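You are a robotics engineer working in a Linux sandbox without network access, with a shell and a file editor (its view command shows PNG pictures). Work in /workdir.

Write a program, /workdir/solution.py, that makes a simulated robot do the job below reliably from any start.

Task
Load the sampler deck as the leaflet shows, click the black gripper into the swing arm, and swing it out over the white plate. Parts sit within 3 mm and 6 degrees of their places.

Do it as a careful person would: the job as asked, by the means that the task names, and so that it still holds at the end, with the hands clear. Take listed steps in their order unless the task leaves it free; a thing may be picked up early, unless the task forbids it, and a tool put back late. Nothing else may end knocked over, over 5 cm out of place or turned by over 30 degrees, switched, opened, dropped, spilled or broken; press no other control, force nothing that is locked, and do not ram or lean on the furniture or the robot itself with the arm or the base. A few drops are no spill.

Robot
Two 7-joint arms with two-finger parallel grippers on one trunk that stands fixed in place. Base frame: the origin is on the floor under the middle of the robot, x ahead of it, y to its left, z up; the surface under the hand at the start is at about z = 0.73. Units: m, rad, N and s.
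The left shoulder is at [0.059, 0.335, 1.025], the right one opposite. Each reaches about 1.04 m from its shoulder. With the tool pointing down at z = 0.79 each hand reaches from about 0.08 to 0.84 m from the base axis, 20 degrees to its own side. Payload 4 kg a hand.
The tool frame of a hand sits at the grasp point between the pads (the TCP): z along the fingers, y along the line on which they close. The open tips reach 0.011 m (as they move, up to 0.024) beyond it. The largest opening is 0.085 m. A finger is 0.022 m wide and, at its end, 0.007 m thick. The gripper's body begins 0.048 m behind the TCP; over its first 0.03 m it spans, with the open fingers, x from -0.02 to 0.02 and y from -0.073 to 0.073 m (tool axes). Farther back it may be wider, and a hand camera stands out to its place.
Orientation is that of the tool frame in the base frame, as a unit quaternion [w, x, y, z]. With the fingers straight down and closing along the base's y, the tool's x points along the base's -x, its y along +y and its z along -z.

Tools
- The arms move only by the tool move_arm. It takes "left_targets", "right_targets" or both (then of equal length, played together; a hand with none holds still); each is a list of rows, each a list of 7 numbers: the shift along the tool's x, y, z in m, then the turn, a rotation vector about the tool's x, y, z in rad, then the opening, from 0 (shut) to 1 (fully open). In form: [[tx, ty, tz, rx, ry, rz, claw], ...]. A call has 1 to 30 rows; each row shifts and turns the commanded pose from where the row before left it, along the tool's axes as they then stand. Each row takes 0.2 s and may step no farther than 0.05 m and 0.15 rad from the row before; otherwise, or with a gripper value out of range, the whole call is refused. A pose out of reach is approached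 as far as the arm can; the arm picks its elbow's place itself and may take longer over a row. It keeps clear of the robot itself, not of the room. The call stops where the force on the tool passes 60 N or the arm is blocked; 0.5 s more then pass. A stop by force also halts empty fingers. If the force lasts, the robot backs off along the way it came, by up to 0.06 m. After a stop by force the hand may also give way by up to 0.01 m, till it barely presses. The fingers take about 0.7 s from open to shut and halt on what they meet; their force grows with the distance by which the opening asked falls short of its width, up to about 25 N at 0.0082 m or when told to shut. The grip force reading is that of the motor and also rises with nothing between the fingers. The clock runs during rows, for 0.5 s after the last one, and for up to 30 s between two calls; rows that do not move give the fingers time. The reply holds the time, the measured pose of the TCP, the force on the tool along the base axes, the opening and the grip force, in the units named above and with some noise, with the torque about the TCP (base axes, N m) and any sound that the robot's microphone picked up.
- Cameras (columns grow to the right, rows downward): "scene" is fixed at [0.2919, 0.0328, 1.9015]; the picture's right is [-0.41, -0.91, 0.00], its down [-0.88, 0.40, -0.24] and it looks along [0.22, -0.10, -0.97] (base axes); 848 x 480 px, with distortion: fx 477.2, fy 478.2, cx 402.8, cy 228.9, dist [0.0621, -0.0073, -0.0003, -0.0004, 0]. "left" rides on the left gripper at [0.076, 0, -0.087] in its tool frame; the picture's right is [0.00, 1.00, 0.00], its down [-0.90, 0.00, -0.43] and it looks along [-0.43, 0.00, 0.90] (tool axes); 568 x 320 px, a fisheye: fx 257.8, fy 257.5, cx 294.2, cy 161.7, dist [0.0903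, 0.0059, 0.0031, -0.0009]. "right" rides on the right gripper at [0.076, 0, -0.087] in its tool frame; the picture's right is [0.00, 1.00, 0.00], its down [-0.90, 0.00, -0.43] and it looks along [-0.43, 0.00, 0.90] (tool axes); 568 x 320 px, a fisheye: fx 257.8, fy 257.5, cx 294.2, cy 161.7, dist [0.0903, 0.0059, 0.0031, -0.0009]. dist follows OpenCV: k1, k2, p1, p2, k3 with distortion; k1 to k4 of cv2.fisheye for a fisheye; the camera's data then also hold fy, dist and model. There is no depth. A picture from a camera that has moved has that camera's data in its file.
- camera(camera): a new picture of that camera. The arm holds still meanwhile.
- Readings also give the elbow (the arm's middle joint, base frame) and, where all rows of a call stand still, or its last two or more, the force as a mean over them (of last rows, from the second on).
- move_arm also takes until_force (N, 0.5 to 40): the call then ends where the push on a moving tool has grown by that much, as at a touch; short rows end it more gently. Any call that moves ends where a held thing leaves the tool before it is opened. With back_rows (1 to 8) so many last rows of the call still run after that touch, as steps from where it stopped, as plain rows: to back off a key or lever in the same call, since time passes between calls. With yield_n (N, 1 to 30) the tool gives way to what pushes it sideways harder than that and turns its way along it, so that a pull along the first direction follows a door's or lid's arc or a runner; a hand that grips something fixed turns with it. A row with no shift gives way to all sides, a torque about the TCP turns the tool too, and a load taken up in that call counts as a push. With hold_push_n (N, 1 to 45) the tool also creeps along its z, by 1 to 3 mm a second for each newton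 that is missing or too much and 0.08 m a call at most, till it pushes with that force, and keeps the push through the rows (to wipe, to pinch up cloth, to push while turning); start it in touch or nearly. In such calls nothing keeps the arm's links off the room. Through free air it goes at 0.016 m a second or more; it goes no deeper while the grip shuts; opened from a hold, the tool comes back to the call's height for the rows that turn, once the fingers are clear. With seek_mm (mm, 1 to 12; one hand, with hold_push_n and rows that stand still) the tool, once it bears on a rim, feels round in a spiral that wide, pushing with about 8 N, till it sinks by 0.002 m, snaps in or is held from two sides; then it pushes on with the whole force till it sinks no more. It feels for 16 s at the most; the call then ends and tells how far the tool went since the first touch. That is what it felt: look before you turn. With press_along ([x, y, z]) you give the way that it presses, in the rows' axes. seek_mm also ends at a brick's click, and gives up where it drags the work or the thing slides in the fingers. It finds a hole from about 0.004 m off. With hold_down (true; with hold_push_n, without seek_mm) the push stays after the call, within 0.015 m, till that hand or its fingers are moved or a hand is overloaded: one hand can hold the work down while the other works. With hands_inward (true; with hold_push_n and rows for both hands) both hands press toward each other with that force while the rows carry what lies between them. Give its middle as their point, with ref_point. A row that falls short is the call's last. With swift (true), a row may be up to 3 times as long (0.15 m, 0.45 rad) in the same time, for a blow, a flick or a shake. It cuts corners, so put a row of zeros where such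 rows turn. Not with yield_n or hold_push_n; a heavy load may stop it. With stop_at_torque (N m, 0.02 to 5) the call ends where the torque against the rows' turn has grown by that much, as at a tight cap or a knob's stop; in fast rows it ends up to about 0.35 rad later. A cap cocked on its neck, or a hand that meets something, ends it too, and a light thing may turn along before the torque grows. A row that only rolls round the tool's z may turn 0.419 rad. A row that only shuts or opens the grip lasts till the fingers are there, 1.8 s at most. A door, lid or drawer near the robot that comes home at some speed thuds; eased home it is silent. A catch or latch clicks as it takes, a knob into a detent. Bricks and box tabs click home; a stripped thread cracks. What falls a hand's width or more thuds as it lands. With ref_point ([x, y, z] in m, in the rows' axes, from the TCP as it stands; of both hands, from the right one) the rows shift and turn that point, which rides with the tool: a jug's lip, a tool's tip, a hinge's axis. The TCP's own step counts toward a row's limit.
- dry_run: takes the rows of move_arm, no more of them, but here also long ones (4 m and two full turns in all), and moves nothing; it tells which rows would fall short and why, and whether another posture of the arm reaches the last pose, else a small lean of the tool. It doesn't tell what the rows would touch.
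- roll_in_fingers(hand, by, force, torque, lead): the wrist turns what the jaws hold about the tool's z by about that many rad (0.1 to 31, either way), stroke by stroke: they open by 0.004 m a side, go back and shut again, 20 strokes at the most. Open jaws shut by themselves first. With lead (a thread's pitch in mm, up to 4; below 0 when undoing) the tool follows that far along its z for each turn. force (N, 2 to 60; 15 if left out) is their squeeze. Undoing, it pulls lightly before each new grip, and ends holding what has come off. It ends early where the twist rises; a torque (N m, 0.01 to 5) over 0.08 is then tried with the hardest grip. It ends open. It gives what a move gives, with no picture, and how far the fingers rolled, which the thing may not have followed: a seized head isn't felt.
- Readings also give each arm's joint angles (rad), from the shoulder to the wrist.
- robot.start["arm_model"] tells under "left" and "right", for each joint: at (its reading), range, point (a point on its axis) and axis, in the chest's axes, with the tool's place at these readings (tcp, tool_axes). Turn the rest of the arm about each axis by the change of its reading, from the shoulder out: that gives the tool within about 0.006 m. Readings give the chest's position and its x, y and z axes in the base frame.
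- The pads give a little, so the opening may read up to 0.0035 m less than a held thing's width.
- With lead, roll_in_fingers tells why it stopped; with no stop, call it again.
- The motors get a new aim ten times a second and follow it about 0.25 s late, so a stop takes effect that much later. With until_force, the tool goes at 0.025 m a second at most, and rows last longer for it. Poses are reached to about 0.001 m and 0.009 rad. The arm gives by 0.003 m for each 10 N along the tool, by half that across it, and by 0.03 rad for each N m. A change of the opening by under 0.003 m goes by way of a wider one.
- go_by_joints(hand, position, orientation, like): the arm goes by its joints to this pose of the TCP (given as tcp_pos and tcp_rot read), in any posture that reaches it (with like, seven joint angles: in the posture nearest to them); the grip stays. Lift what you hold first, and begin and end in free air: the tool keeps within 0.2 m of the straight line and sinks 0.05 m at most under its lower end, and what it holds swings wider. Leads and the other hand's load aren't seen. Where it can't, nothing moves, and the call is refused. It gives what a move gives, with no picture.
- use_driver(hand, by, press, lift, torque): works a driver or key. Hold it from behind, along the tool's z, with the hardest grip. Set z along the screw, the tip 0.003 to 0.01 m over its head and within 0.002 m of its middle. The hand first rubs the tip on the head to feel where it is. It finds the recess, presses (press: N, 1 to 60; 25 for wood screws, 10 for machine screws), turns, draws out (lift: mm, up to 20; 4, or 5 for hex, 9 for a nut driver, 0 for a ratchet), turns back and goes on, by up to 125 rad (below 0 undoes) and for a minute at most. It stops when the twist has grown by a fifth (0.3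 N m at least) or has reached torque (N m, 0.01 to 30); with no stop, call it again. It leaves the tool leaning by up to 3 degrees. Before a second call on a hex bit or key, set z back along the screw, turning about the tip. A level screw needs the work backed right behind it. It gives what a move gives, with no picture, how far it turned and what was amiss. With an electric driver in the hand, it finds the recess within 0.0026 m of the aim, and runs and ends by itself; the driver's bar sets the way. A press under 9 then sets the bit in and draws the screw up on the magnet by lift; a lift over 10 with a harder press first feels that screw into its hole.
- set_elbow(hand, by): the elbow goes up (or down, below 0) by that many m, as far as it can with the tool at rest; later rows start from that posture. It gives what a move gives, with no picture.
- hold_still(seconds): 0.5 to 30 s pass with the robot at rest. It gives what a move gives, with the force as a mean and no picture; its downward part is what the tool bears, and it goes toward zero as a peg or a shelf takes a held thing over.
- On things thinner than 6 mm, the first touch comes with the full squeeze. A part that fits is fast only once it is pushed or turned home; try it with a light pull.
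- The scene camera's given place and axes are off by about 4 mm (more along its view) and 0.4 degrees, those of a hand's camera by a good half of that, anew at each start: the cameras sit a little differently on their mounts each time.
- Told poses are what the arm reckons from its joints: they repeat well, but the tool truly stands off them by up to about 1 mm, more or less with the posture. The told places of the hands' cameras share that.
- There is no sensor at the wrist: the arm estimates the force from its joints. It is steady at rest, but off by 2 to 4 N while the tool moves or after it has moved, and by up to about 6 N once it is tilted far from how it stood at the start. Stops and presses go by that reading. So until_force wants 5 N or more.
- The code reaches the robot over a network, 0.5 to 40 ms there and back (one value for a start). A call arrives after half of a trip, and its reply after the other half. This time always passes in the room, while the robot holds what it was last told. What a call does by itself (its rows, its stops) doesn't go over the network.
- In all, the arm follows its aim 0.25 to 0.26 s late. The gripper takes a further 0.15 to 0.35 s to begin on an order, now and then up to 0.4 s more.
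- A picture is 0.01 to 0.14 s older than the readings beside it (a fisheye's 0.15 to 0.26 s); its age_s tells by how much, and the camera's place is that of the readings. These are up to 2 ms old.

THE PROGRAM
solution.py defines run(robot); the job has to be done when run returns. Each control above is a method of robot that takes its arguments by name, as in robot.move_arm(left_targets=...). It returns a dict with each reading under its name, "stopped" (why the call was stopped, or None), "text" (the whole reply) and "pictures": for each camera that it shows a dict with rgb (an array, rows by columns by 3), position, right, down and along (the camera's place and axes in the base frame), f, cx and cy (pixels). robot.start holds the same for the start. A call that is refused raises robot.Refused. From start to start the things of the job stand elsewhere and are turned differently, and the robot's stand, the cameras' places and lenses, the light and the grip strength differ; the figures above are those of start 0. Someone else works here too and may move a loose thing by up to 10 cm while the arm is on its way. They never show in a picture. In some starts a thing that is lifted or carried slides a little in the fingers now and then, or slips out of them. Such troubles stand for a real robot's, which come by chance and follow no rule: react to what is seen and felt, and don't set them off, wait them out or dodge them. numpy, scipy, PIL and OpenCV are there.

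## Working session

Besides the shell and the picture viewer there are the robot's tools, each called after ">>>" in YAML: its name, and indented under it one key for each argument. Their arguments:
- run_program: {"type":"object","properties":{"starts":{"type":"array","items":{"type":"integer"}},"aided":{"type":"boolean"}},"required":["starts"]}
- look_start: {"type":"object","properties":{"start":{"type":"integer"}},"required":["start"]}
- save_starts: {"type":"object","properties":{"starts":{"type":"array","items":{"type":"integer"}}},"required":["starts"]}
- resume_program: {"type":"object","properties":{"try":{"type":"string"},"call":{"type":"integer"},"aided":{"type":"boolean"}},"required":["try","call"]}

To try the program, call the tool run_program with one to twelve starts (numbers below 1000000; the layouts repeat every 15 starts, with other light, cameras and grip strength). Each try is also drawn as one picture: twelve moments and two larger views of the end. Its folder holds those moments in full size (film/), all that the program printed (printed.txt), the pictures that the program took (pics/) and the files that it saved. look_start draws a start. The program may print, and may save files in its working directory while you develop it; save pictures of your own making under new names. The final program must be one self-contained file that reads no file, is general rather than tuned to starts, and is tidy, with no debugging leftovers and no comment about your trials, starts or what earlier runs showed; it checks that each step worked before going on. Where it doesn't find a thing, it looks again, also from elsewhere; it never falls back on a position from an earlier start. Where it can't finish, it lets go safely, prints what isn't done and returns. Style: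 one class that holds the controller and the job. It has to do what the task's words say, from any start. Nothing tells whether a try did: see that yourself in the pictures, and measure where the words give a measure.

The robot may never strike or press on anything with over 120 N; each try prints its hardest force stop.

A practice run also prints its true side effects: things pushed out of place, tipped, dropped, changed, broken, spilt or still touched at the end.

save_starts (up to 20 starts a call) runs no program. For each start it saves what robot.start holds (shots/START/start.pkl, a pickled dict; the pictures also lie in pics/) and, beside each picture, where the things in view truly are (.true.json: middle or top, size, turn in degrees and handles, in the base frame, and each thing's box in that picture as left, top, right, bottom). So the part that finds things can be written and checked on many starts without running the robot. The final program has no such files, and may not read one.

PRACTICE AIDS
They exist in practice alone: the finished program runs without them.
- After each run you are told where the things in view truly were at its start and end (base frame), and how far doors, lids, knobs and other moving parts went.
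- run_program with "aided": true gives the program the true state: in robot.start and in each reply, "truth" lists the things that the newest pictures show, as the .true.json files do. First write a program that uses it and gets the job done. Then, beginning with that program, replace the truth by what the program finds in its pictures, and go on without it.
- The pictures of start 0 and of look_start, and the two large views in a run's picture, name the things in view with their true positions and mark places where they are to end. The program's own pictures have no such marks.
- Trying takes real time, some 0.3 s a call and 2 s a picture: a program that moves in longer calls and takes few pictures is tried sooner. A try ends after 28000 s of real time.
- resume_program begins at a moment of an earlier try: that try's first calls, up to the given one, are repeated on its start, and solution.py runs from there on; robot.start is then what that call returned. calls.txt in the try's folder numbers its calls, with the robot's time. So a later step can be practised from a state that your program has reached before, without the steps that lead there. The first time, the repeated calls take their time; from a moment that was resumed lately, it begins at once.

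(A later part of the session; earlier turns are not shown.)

View /workdir/v/a.png

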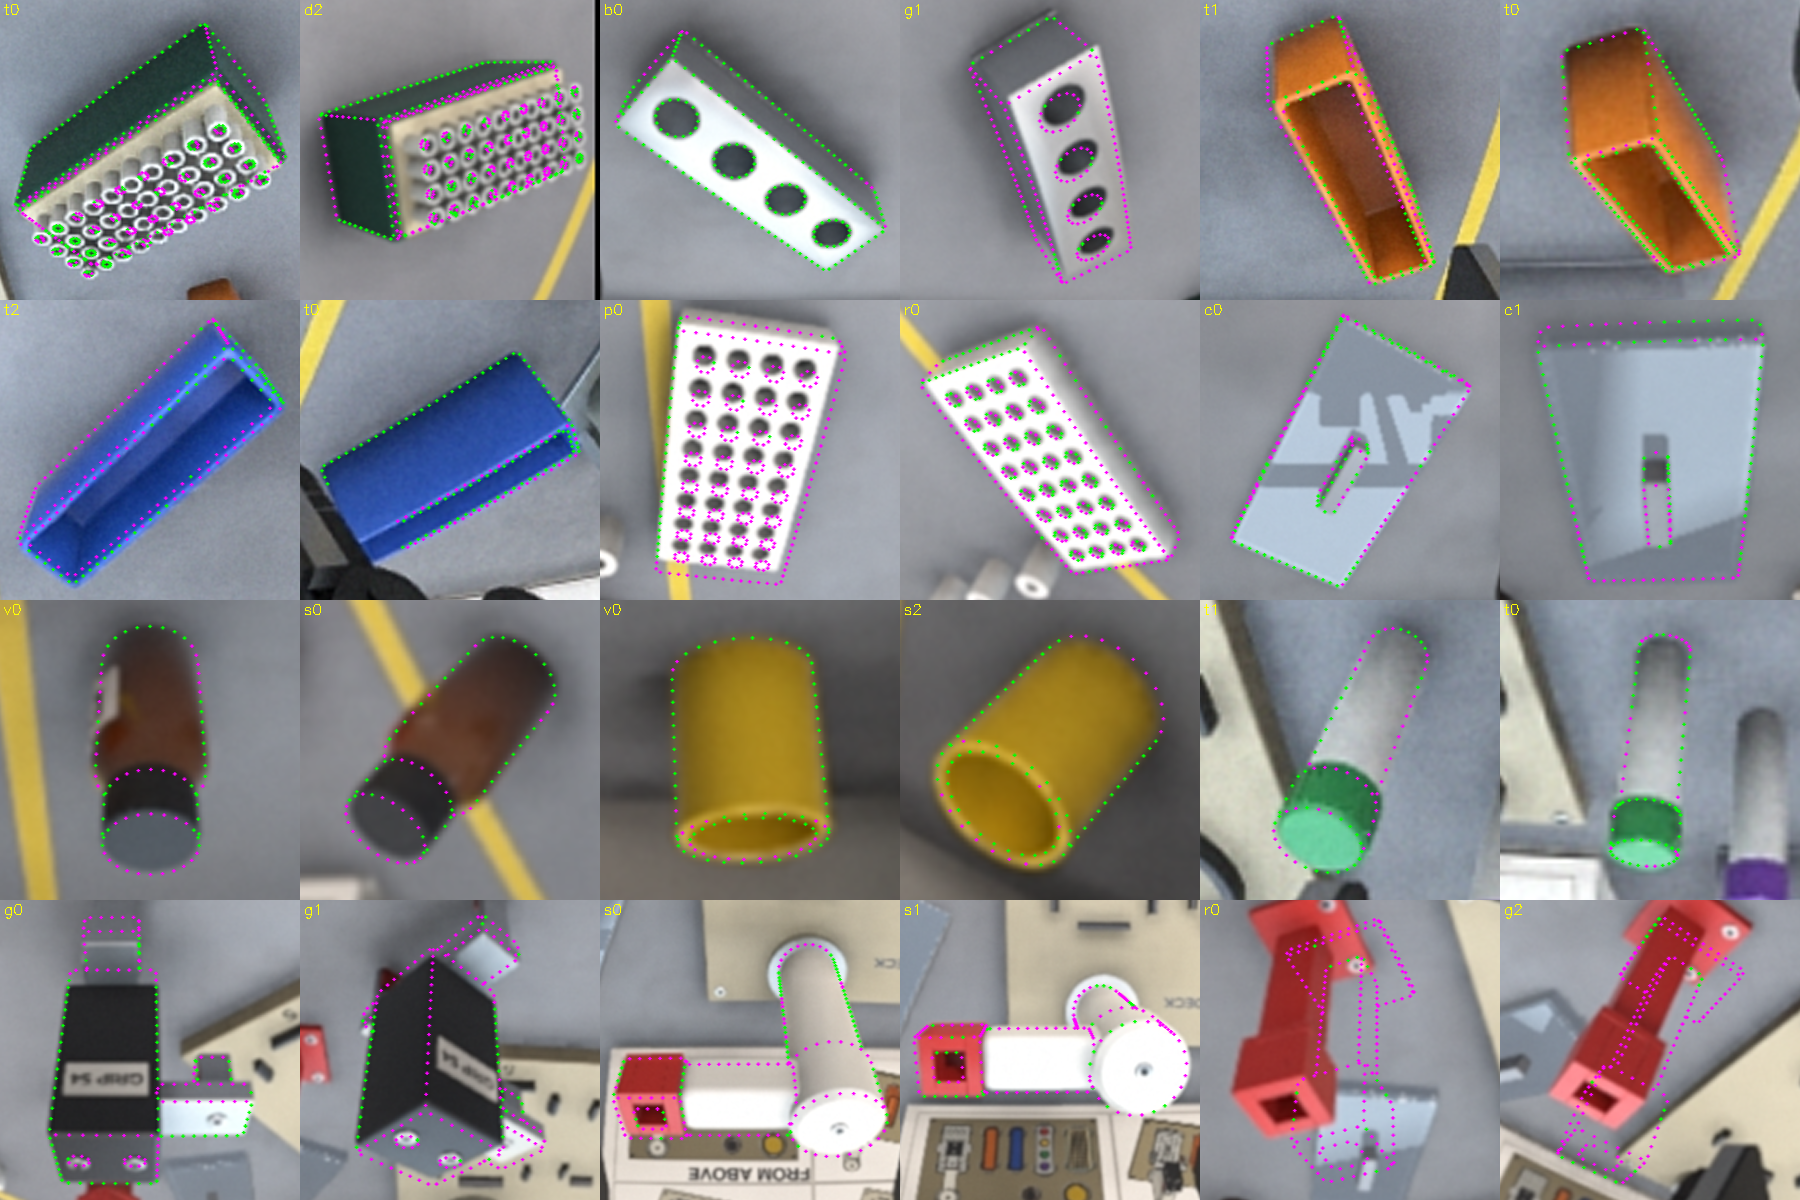

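```bash
cd /workdir; ls -R src dev | head -50; cat src/00_head.py src/10_geom.py src/20_models.py src/30_vision.py
```

```text
dev:
base.py
cam.py
fitdeck.py
fitparts.py
lib.py
mounts.pkl
show.py

src:
00_head.py
10_geom.py
20_models.py
30_vision.py
from types import SimpleNamespace as Record

import cv2
import numpy as np
from numpy.linalg import inv as inverse
from scipy.spatial.transform import Rotation

TABLE = 0.730
OPEN = 0.085
PIXEL_NOISE = 1.0


# ---------------------------------------------------------------- geometry

def unit(v):
    return v / (np.linalg.norm(v, axis=-1, keepdims=True) + 1e-12)


def frame(position=(0, 0, 0), rotation=(0, 0, 0)):
    """A 4 x 4 pose from a position and a rotation vector or matrix."""
    pose = np.eye(4)
    rotation = np.asarray(rotation, float)
    pose[:3, :3] = rotation if rotation.ndim == 2 else Rotation.from_rotvec(rotation).as_matrix()
    pose[:3, 3] = position
    return pose


def flat(x, y, z=0.0, yaw=0.0):
    return frame((x, y, z), (0, 0, yaw))


def moved(pose, shift):
    return frame(pose[:3, 3] + shift, pose[:3, :3])


def apply(pose, points):
    return np.asarray(points, float) @ pose[:3, :3].T + pose[:3, 3]


def heading(pose):
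    return np.arctan2(pose[1, 0], pose[0, 0])


def wrap(angle, period=2 * np.pi):
    return (angle + period / 2) % period - period / 2


def rectangle(dx, dy, x=0.0, y=0.0):
    return np.array([[1, -1], [1, 1], [-1, 1], [-1, -1]]) * (dx / 2, dy / 2) + (x, y)


def circle(diameter, x=0.0, y=0.0, corners=24):
    angle = np.arange(corners) * 2 * np.pi / corners
    radius = diameter / (1 + np.cos(np.pi / corners))
    return radius * np.c_[np.cos(angle), np.sin(angle)] + (x, y)


def sample_edges(start, end, face_a, face_b, crease, inner, tone):
    """Points along edges; a row holds point, tangent, both faces' normals, a point inside, crease, tone."""
    rows = []
    for a, b, fa, fb, sharp in zip(start, end, face_a, face_b, crease):
        count = max(1, int(np.linalg.norm(b - a) / 0.0037))
        for t in (np.arange(count) + 0.5) / count:
            rows.append([*(a + t * (b - a)), *unit(b - a), *fa, *fb, *inner, sharp, tone])
    return np.array(rows)


def prism(outline, low, high, pose=np.eye(4), tone=0, creases=True):
    """A convex solid over a counterclockwise outline; tone 1: darker than its ground, -1: brighter."""
    count = len(outline)
    bottom, top = (apply(pose, np.c_[outline, np.full(count, z)]) for z in (low, high))
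    up = np.tile(pose[:3, 2], (count, 1))
    walls = unit(np.cross(np.roll(top, -1, 0) - top, up))
    before = np.roll(walls, 1, 0)
    corners = np.r_[bottom, top]
    edges = sample_edges(np.r_[bottom, top, bottom], np.r_[np.roll(bottom, -1, 0), np.roll(top, -1, 0), top],
                         np.r_[walls, walls, walls], np.r_[-up, up, before],
                         np.r_[np.ones(2 * count), (walls * before).sum(1) < 0.8] * creases, corners.mean(0), tone)
    normals = np.r_[walls, up[:1], -up[:1]]
    planes = np.c_[normals, -(normals * np.r_[top, top[:1], bottom[:1]]).sum(1)]
    return Record(edges=edges, planes=planes, corners=corners)


def mark(outline, height, pose=np.eye(4), tone=0):
    """A figure on a face: a hole, a screw head, the inside of a rim."""
    line = apply(pose, np.c_[outline, np.full(len(outline), height)])
    up = np.tile(pose[:3, 2], (len(line), 1))
    edges = sample_edges(line, np.roll(line, -1, 0), up, up, np.ones(len(line)), line.mean(0), tone)
    return Record(edges=edges, planes=None, corners=line)


def shape(*pieces):
    """Solids and marks joined to one rigid thing."""
    solids = [piece for piece in pieces if piece.planes is not None]
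    return Record(edges=np.concatenate([piece.edges for piece in pieces]),
                  solids=[piece for piece in solids if np.ptp(piece.corners, axis=0).min() > 0.0065],
                  corners=np.concatenate([piece.corners for piece in solids or pieces]))


def hidden(points, eye, solids, skin=0.0004):
    """Which of the points lie behind one of the solids as seen from the eye."""
    result = np.zeros(len(points), bool)
    for solid in solids:
        depth = points @ solid.planes[:, :3].T + solid.planes[:, 3] + skin
        rate = (eye - points) @ solid.planes[:, :3].T
        cross = -depth / np.where(np.abs(rate) < 1e-9, 1e-9, rate)
        enter = np.where(rate < 0, cross, 0).max(1).clip(0)
        leave = np.where(rate >= 0, cross, 1).min(1).clip(None, 1)
        result |= enter < leave
    return result


def tip_reach(opening):
    """How far the finger tips stand beyond the TCP at an opening."""
    return np.sqrt(0.057 ** 2 - (opening / 2 - 0.0045) ** 2) - 0.0322


def finger_outlines(opening):
    """Corner points of the convex pieces of the gripper, in the tool frame."""
    inner, tip = opening / 2, tip_reach(opening)
    sections = [(0.012, [(inner, tip), (inner + 0.008, tip), (inner, tip - 0.039), (inner + 0.008, tip - 0.039)]),
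                (0.009, [(inner + 0.007, tip - 0.002), (inner + 0.015, tip - 0.008), (inner + 0.015, tip - 0.04),
                         (inner + 0.007, tip - 0.04)]),
                (0.020, [(inner + 0.002, tip - 0.040), (inner + 0.012, tip - 0.037), (0.022, -0.085), (0.004, -0.08)]),
                (0.015, [(inner + 0.01, tip - 0.04), (inner + 0.033, tip - 0.044), (0.07, -0.085), (0.02, -0.085)])]
    pieces = [np.array([(x, side * y, z) for y, z in outline for x in (-half, half)])
              for half, outline in sections for side in (-1, 1)]
    return pieces + [np.array([(x, y, z) for x in (-0.02, 0.02) for y in (-0.04, 0.04) for z in (-0.062, -0.085)])]


# ---------------------------------------------------------------- pictures

def make_view(picture, hand=None, tool=None, opening=OPEN):
    """A picture with its camera; told is the camera's pose as reported, pose the one after calibration."""
    u, _, v = np.linalg.svd(np.c_[picture["right"], picture["down"], picture["along"]])
    told = frame(picture["position"], u @ v)
    view = Record(hand=hand, tool=tool, told=told, pose=told, fisheye=picture["model"] == "fisheye",
                  focal=np.array([picture["f"], picture["fy"]]), centre=np.array([picture["cx"], picture["cy"]]),
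                  dist=np.array(picture["dist"], float), rgb=np.asarray(picture["rgb"], np.uint8))
    view.image = cv2.GaussianBlur(view.rgb.astype(np.float32), (0, 0), 0.6)
    blind = (cv2.blur(view.rgb.max(2), (5, 5)) < 3).astype(np.uint8)
    if hand:
        for piece in finger_outlines(opening):
            pixels = project(view, apply(tool, piece)).round().astype(np.int32)
            cv2.fillConvexPoly(blind, cv2.convexHull(pixels), 1)
    blind[[0, -1]] = 1
    blind[:, [0, -1]] = 1
    view.clear = cv2.dilate(blind, np.ones((7, 7), np.uint8)) == 0
    return view


def project(view, points, pose=None):
    pose = view.pose if pose is None else pose
    q = (np.asarray(points, float) - pose[:3, 3]) @ pose[:3, :3]
    radius = np.hypot(q[..., 0], q[..., 1]) + 1e-12
    angle = np.minimum(np.arctan2(radius, q[..., 2]), 1.5)
    k = view.dist
    if view.fisheye:
        s = angle * angle
        bent = angle * (1 + s * (k[0] + s * (k[1] + s * (k[2] + s * k[3]))))
    else:
        slope = np.minimum(np.tan(angle), 1.6)
        bent = slope * (1 + slope ** 2 * (k[0] + slope ** 2 * k[1]))
    return q[..., :2] * (bent / radius)[..., None] * view.focal + view.centre


def in_sight(view, pixels):
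    height, width = view.clear.shape
    column = np.clip(pixels[..., 0].round(), 0, width - 1).astype(int)
    row = np.clip(pixels[..., 1].round(), 0, height - 1).astype(int)
    return view.clear[row, column]


def lookup(image, pixels):
    """The image's values at sub-pixel places, given as rows of places."""
    pixels = pixels.astype(np.float32)
    return cv2.remap(image, pixels[..., 0], pixels[..., 1], cv2.INTER_LINEAR, borderMode=cv2.BORDER_REPLICATE)


def unobstructed(view, points, others):
    """Which points no other thing hides; others are pairs of a shape and its pose."""
    free = np.ones(len(points), bool)
    if not len(points):
        return free
    eye, middle = view.pose[:3, 3], points.mean(0)
    spread = np.linalg.norm(points - middle, axis=1).max()
    for other, pose in others:
        corners = apply(pose, other.corners)
        offset = corners.mean(0) - middle
        along = unit(eye - middle)
        aside = np.linalg.norm(offset - along * max(offset @ along, 0))
        if aside < spread + np.linalg.norm(np.ptp(corners, axis=0)) / 2:
            back = inverse(pose)
            free &= ~hidden(apply(back, points), apply(back, eye), other.solids, -0.001)
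    return free


def match_edges(view, model, pose, reach, others=()):
    """For each visible point on the model's edges, the picture's edge within reach pixels across it."""
    eye = apply(inverse(pose), view.pose[:3, 3])
    rows = model.edges
    sight = unit(eye - rows[:, :3])
    front_a, front_b = (rows[:, 6:9] * sight).sum(1) > 0, (rows[:, 9:12] * sight).sum(1) > 0
    index = np.flatnonzero(np.where(rows[:, 15] > 0, front_a | front_b, front_a ^ front_b))
    index = index[in_sight(view, project(view, apply(pose, rows[index, :3])))]
    index = index[~hidden(rows[index, :3], eye, model.solids)]
    index = index[unobstructed(view, apply(pose, rows[index, :3]), others)]
    if len(index) < 4:
        return None
    rows = rows[index]
    pixels = project(view, apply(pose, rows[:, :3]))
    along = unit(project(view, apply(pose, rows[:, :3] + 1e-3 * rows[:, 3:6])) - pixels)
    across = along[:, ::-1] * (1, -1)
    across *= np.where(((project(view, apply(pose, rows[:, 12:15])) - pixels) * across).sum(1) > 0, -1, 1)[:, None]
    steps = np.arange(-int(2 * reach) - 2, int(2 * reach) + 3) / 2
    line = pixels[:, None] + steps[:, None] * across[:, None]
    profile = sum(lookup(view.image, line + shift * along[:, None]) for shift in (-1, 0, 1)) / 3
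    slope = (profile[:, 2:] - profile[:, :-2]) / (profile[:, 1:-1].mean(2, keepdims=True) + 60) * 180
    strength = np.linalg.norm(slope, axis=2) * (slope.sum(2) * rows[:, 16:17] >= 0)
    before, here, after = strength[:, :-2], strength[:, 1:-1], strength[:, 2:]
    steps = steps[2:-2]
    merit = np.sqrt(here) * (here >= before) * (here > after) * np.exp(-(steps / reach) ** 2)
    each, best = np.arange(len(rows)), merit.argmax(1)
    before, here, after = before[each, best], here[each, best], after[each, best]
    offset = steps[best] + 0.25 * np.clip((after - before) / (2 * here - before - after + 1e-6), -1, 1)
    weight = np.clip((here - 3) / 12, 0, 1) * (merit[each, best] > 0)
    return Record(view=view, index=index, points=rows[:, :3], across=across, offset=offset, weight=weight,
                  target=pixels + offset[:, None] * across)


def edge_errors(match, pose, camera=None):
    return ((project(match.view, apply(pose, match.points), camera) - match.target) * match.across).sum(1)


def robust_solve(errors, weight, start, sigma, scale, rounds=3):
    """Least squares that discounts errors over scale pixels; sigma is each unknown's prior spread about 0."""
    x = start.copy()
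    for _ in range(rounds):
        error = errors(x)
        slopes = np.array([(errors(x + 1e-5 * step) - error) / 1e-5 for step in np.eye(len(x))]).T
        trust = weight / (1 + (error / scale) ** 2) ** 2 / PIXEL_NOISE ** 2
        normal = slopes.T @ (slopes * trust[:, None]) + np.diag(sigma ** -2.0)
        x -= np.linalg.solve(normal, slopes.T @ (trust * error) + x / sigma ** 2)
    return x, np.linalg.inv(normal)


def fit_pose(views, model, pose, freedom, reaches=(6, 4, 2.5, 1.5), others=(), axes=None):
    """Moves a model till its edges lie on the pictures' edges.

    freedom is how far it may be off along and about each of the axes (0: held); these are the base's
    axes through the model's origin unless given. The result tells the share of edges that agree.
    """
    axes = frame(pose[:3, 3]) if axes is None else axes
    local = inverse(axes) @ pose
    sigma = np.array(freedom, float)
    free = sigma > 0

    def posed(x):
        full = np.zeros(6)
        full[free] = x
        return axes @ frame(full[:3], full[3:]) @ local

    def errors(x):
        trial = posed(x)
        return np.concatenate([edge_errors(match, trial) for match in matches])

    x = np.zeros(free.sum())
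    for reach in reaches:
        matches = [m for m in (match_edges(view, model, posed(x), reach, others) for view in views) if m]
        if not matches:
            return Record(pose=pose, agreement=0.0, count=0)
        weight = np.concatenate([match.weight for match in matches])
        x, _ = robust_solve(errors, weight, x, sigma[free], 0.6 * reach)
    return Record(pose=posed(x), agreement=float(np.mean(weight * np.exp(-(errors(x) / 0.9) ** 2))), count=len(weight))
```

```bash
cd /workdir; cat dev/lib.py dev/base.py dev/show.py; cat solution.py
```

```text
import sys,pickle,glob,json,os,time
exec(''.join(open(f).read() for f in sorted(glob.glob('/workdir/src/*.py'))))
np.set_printoptions(precision=4,suppress=True,linewidth=160)
def tool_of(r,h):
    q=r[h+'_tcp_rot']; return frame(r[h+'_tcp_pos'],Rotation.from_quat([*q[1:],q[0]]).as_matrix())
def loadv(f):
    d=pickle.load(open(f,'rb')); r=d['r']; p=d['pic']
    n=os.path.basename(f); h=d.get('hand') or ('left' if n[0] in 'th' else 'right')
    tool=make_view(p).told@inverse(frame([.0758,0,-.0865],[-0.3485,-0.3485,1.5428]))
    v=make_view(p,h,tool,d.get('opening',OPEN)); v.truth={t['name']:t for t in d.get('truth') or []}; v.name=os.path.basename(f)[:-4]
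    return v
def save(f,im): cv2.imwrite(f,np.ascontiguousarray(im[:,:,::-1]))
def overlay(v,items,sc=4,box=None,reach=2,size=None,mask=False):
    ms=[m for m in (match_edges(v,s,T,reach) for s,T in items) if m]
    uv=np.concatenate([m.target-m.offset[:,None]*m.across for m in ms]) if ms else np.array([[284,160.]])
    if size:
        c=(uv.min(0)+uv.max(0))/2; sc=min(size/(np.ptp(uv,axis=0).max()+16),10); o=c-size/sc/2; wh=(size,size)
    else: o=np.zeros(2); wh=(int(v.rgb.shape[1]*sc),int(v.rgb.shape[0]*sc))
    rgb=v.rgb.copy()
    if mask: rgb[~v.clear,0]=200
    im=cv2.warpAffine(rgb,np.float32([[sc,0,-o[0]*sc],[0,sc,-o[1]*sc]]),wh,flags=cv2.INTER_CUBIC)
    for m in ms:
        p=m.target-m.offset[:,None]*m.across
        for a,w,of in zip(p,m.weight,m.offset):
            cv2.circle(im,tuple(((a-o)*sc*16).astype(int)),18,(0,255,0) if w>.3 and abs(of)<.8 else (255,0,255),-1,cv2.LINE_AA,4)
    cv2.putText(im,getattr(v,'name',''),(3,14),0,.5,(255,255,0),1)
    return im
def tile(ims,cols):
    ims=list(ims)
    while len(ims)%cols: ims.append(ims[0]*0)
    return np.vstack([np.hstack(ims[i:i+cols]) for i in range(0,len(ims),cols)])
def rectify(v,T,w,h,res):
    u=(np.arange(int(round(w/res)))+.5)*res-w/2; t=h/2-(np.arange(int(round(h/res)))+.5)*res
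    P=apply(T,np.stack([*np.meshgrid(u,t),np.zeros((len(t),len(u)))],-1)); uv=project(v,P).astype(np.float32)
    return cv2.remap(v.rgb,uv[...,0],uv[...,1],cv2.INTER_CUBIC)
def grid(im,res,step=0.01):
    im=im.copy(); h,w=im.shape[:2]; ov=im.copy()
    for i in range(-80,81):
        c=(255,0,255) if i%5==0 else (0,255,255)
        x=int(round(w/2+i*step/res-.5)); y=int(round(h/2+i*step/res-.5))
        cv2.line(ov,(x,0),(x,h),c,1); cv2.line(ov,(0,y),(w,y),c,1)
    return cv2.addWeighted(im,0.7,ov,0.3,0)
MOUNTS=pickle.load(open('/workdir/dev/mounts.pkl','rb'))
def cal(f,s):
    v=loadv(f); m=MOUNTS[s][1][v.hand]; v.pose=v.told@frame(m[:3],m[3:]); return v
import time, pickle
import numpy as np, cv2
from scipy.spatial.transform import Rotation as Rot
rad=np.radians
def quat_R(q): return Rot.from_quat([q[1],q[2],q[3],q[0]]).as_matrix()
R0=np.diag([-1.,1.,-1.])
def att(a):
    "a = yaw, lean x, lean y (fingers point toward lean)"
    return Rot.from_rotvec([a[2],-a[1],0]).as_matrix()@Rot.from_rotvec([0,0,a[0]]).as_matrix()@R0
def att_of(R,near):
    z=R[:,2]; t=np.arccos(np.clip(-z[2],-1,1)); l=z[:2]/max(np.hypot(*z[:2]),1e-9)*t
    Y=Rot.from_rotvec([l[1],-l[0],0]).as_matrix().T@R@R0; y=np.arctan2(Y[1,0],Y[0,0])
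    return np.array([near+(y-near+np.pi)%(2*np.pi)-np.pi,*l])
SIDE={'left':1,'right':-1}
class B:
    def __init__(s,robot):
        s.r=robot; s.last=robot.start; s.op={'left':1.,'right':1.}; s.n=0
        s.aim={h:s.pose(h) for h in SIDE}; s.a={h:np.zeros(3) for h in SIDE}; s.verbose=True
    def pose(s,h): return np.array(s.last[h+'_tcp_pos']), quat_R(s.last[h+'_tcp_rot'])
    def go(s,h,p=None,a=None,op=None,**kw):
        return s.go2({h:(p,a,op)},**kw)
    def go2(s,T,step=0.048,**kw):
        n=1;G={}
        for h,(p,a,op) in T.items():
            p=s.aim[h][0] if p is None else np.array(p,float); a=s.a[h] if a is None else np.array(a,float)
            if op is not None: s.op[h]=op
            G[h]=(p,a)
            n=int(max(n,np.ceil(np.linalg.norm(p-s.aim[h][0])/step),np.ceil(np.linalg.norm(a-s.a[h])/0.135)))
        rows={}
        for h,(p,a) in G.items():
            p0,Rc=s.aim[h]; rows[h]=[]
            for i in range(1,n+1):
                Rn=att(s.a[h]+(a-s.a[h])*i/n)
                rows[h].append([float(x) for x in [*(Rc.T@(p-p0)/n),*Rot.from_matrix(Rc.T@Rn).as_rotvec(),s.op[h]]]); Rc=Rn
            s.aim[h]=(p,Rc); s.a[h]=a
        t=time.time()
        for i in range(0,n,30):
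            s.last=s.r.move_arm(**{h+'_targets':rows[h][i:i+30] for h in rows},**kw)
        for h,(p,a) in G.items():
            p1,R1=s.pose(h)
            if s.verbose: print('go',h,np.round(p,4),'err',np.round((p1-p)*1000,1),np.round(Rot.from_matrix(R1@att(a).T).as_rotvec(),3),'F',s.last[h+'_wrist_force'],'op',s.last[h+'_opening'],s.last[h+'_grip_force'],s.last['stopped'],'t',s.last['time_s'],'rt %.1f'%(time.time()-t),s.last[h+'_joint angles'])
            if s.last['stopped'] or np.linalg.norm(p1-p)>0.005: s.aim[h]=(p1,R1); s.a[h]=att_of(R1,s.a[h][0])
        return s.last
    def pic(s,c,name=None):
        r=s.r.camera(camera=c); p=r['pictures'][c]
        s.n+=1
        pickle.dump(dict(pic=p,hand=c,truth=r.get('truth'),r={k:v for k,v in r.items() if k!='pictures'}),open(f'{name or s.n}.pkl','wb'))
        return p
def cam_pose(target,dist,a):
    R=att(a); al=R@np.array([-.43,0,.903]); c=np.array(target)-dist*al
    return c-R@np.array([.076,0,-.087])
import sys,pickle,cv2,numpy as np
# show.py out scale cols files...
out,sc,cols=sys.argv[1],float(sys.argv[2]),int(sys.argv[3])
ims=[]
for f in sys.argv[4:]:
    im=pickle.load(open(f,'rb'))['pic']['rgb'][:,:,::-1] if f.endswith('pkl') else cv2.imread(f)
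    pass
    im=cv2.resize(np.ascontiguousarray(im),None,fx=sc,fy=sc,interpolation=cv2.INTER_CUBIC)
    cv2.putText(im,f.split('/')[-1],(5,15),0,0.5,(0,255,255),1)
    ims.append(im)
while len(ims)%cols: ims.append(ims[0]*0)
cv2.imwrite(out,np.vstack([np.hstack(ims[i:i+cols]) for i in range(0,len(ims),cols)]))
import time, pickle
import numpy as np, cv2
from scipy.spatial.transform import Rotation as Rot
rad=np.radians
def quat_R(q): return Rot.from_quat([q[1],q[2],q[3],q[0]]).as_matrix()
R0=np.diag([-1.,1.,-1.])
def att(a):
    "a = yaw, lean x, lean y (fingers point toward lean)"
    return Rot.from_rotvec([a[2],-a[1],0]).as_matrix()@Rot.from_rotvec([0,0,a[0]]).as_matrix()@R0
def att_of(R,near):
    z=R[:,2]; t=np.arccos(np.clip(-z[2],-1,1)); l=z[:2]/max(np.hypot(*z[:2]),1e-9)*t
    Y=Rot.from_rotvec([l[1],-l[0],0]).as_matrix().T@R@R0; y=np.arctan2(Y[1,0],Y[0,0])
    return np.array([near+(y-near+np.pi)%(2*np.pi)-np.pi,*l])
SIDE={'left':1,'right':-1}
class B:
    def __init__(s,robot):
        s.r=robot; s.last=robot.start; s.op={'left':1.,'right':1.}; s.n=0
        s.aim={h:s.pose(h) for h in SIDE}; s.a={h:np.zeros(3) for h in SIDE}; s.verbose=True
    def pose(s,h): return np.array(s.last[h+'_tcp_pos']), quat_R(s.last[h+'_tcp_rot'])
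    def go(s,h,p=None,a=None,op=None,**kw):
        return s.go2({h:(p,a,op)},**kw)
    def go2(s,T,step=0.048,**kw):
        n=1;G={}
        for h,(p,a,op) in T.items():
            p=s.aim[h][0] if p is None else np.array(p,float); a=s.a[h] if a is None else np.array(a,float)
            if op is not None: s.op[h]=op
            G[h]=(p,a)
            n=int(max(n,np.ceil(np.linalg.norm(p-s.aim[h][0])/step),np.ceil(np.linalg.norm(a-s.a[h])/0.135)))
        rows={}
        for h,(p,a) in G.items():
            p0,Rc=s.aim[h]; rows[h]=[]
            for i in range(1,n+1):
                Rn=att(s.a[h]+(a-s.a[h])*i/n)
                rows[h].append([float(x) for x in [*(Rc.T@(p-p0)/n),*Rot.from_matrix(Rc.T@Rn).as_rotvec(),s.op[h]]]); Rc=Rn
            s.aim[h]=(p,Rc); s.a[h]=a
        t=time.time()
        for i in range(0,n,30):
            s.last=s.r.move_arm(**{h+'_targets':rows[h][i:i+30] for h in rows},**kw)
        for h,(p,a) in G.items():
            p1,R1=s.pose(h)
            if s.verbose: print('go',h,np.round(p,4),'err',np.round((p1-p)*1000,1),np.round(Rot.from_matrix(R1@att(a).T).as_rotvec(),3),'F',s.last[h+'_wrist_force'],'op',s.last[h+'_opening'],s.last[h+'_grip_force'],s.last['stopped'],'t',s.last['time_s'],'rt %.1f'%(time.time()-t),s.last[h+'_joint angles'])
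            if s.last['stopped'] or np.linalg.norm(p1-p)>0.005: s.aim[h]=(p1,R1); s.a[h]=att_of(R1,s.a[h][0])
        return s.last
    def pic(s,c,name=None):
        r=s.r.camera(camera=c); p=r['pictures'][c]
        s.n+=1
        pickle.dump(dict(pic=p,hand=c,truth=r.get('truth'),r={k:v for k,v in r.items() if k!='pictures'}),open(f'{name or s.n}.pkl','wb'))
        return p
def cam_pose(target,dist,a):
    R=att(a); al=R@np.array([-.43,0,.903]); c=np.array(target)-dist*al
    return c-R@np.array([.076,0,-.087])
def run(robot):
    b=B(robot); pi=np.pi; b.verbose=False
    T={t['name']:t for t in robot.start['truth']}
    D=np.array(T['swing arm']['pivot'][:2])+[-.085,.115]
    def at(x,y,z): return np.array([D[0]+x,D[1]+y,z])
    def view(h,t,d,yaw,lx,ly=0):
        a=[SIDE[h]*rad(yaw),rad(lx),rad(ly)]
        p=cam_pose(t,d,a); S=np.array([.059,.335*SIDE[h],1.025])
        while np.linalg.norm(p-.31*att(a)[:,2]-S)>.715: p[:2]-=.005*(p-S)[:2]/np.linalg.norm((p-S)[:2])
        return (p,a,None)
    k=0
    for x,yl,yr in [(-.19,.37,-.11),(0,.37,-.11),(.17,.37,-.11),(.17,.15,-.33),(0,.15,-.33),(-.19,.15,-.33)]:
        b.go2({'left':view('left',at(x,yl,.73),.38,180,25 if x<.1 else 35),'right':view('right',at(x,yr,.73),.38,180,25 if x<.1 else 35)})
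        (b.last['stopped'],[np.round((b.pose(h)[0]-b.aim[h][0])*1000) for h in SIDE], [k for k in b.last if 'reach' in k])
        b.pic('left',f'L{k}'); b.pic('right',f'R{k}'); k+=1
    park={'left':([.38,.5,1.05],[pi,0,0],None),'right':([.38,-.5,1.05],[-pi,0,0],None)}
    for h,o in (('left','right'),('right','left')):
        s=SIDE[h]
        V=[(at(0,.0,.74),.27,180,25,0),(at(-.02,.03,.74),.27,270,0,0),(at(-.02,0,.74),.27,90,0,-15*s),(at(-.02,0,.74),.25,45,5,0)]
        for i,v in enumerate(V):
            b.go2({h:view(h,*v),o:park[o]})
            (b.last['stopped'],[np.round((b.pose(h)[0]-b.aim[h][0])*1000) for h in SIDE], [k for k in b.last if 'reach' in k])
            b.pic(h,f'C{h[0]}{i}')
        if h=='right':
            b.go(h,b.aim[h][0]*[1,1,0]+[0,0,.95])
            b.go2({h:view(h,at(.19,-.11,.785),.27,180,45)}); b.pic(h,'leaf')
            ([k for k in b.last if 'reach' in k])
        b.go(h,b.aim[h][0]*[1,1,0]+[0,0,1.0])
```

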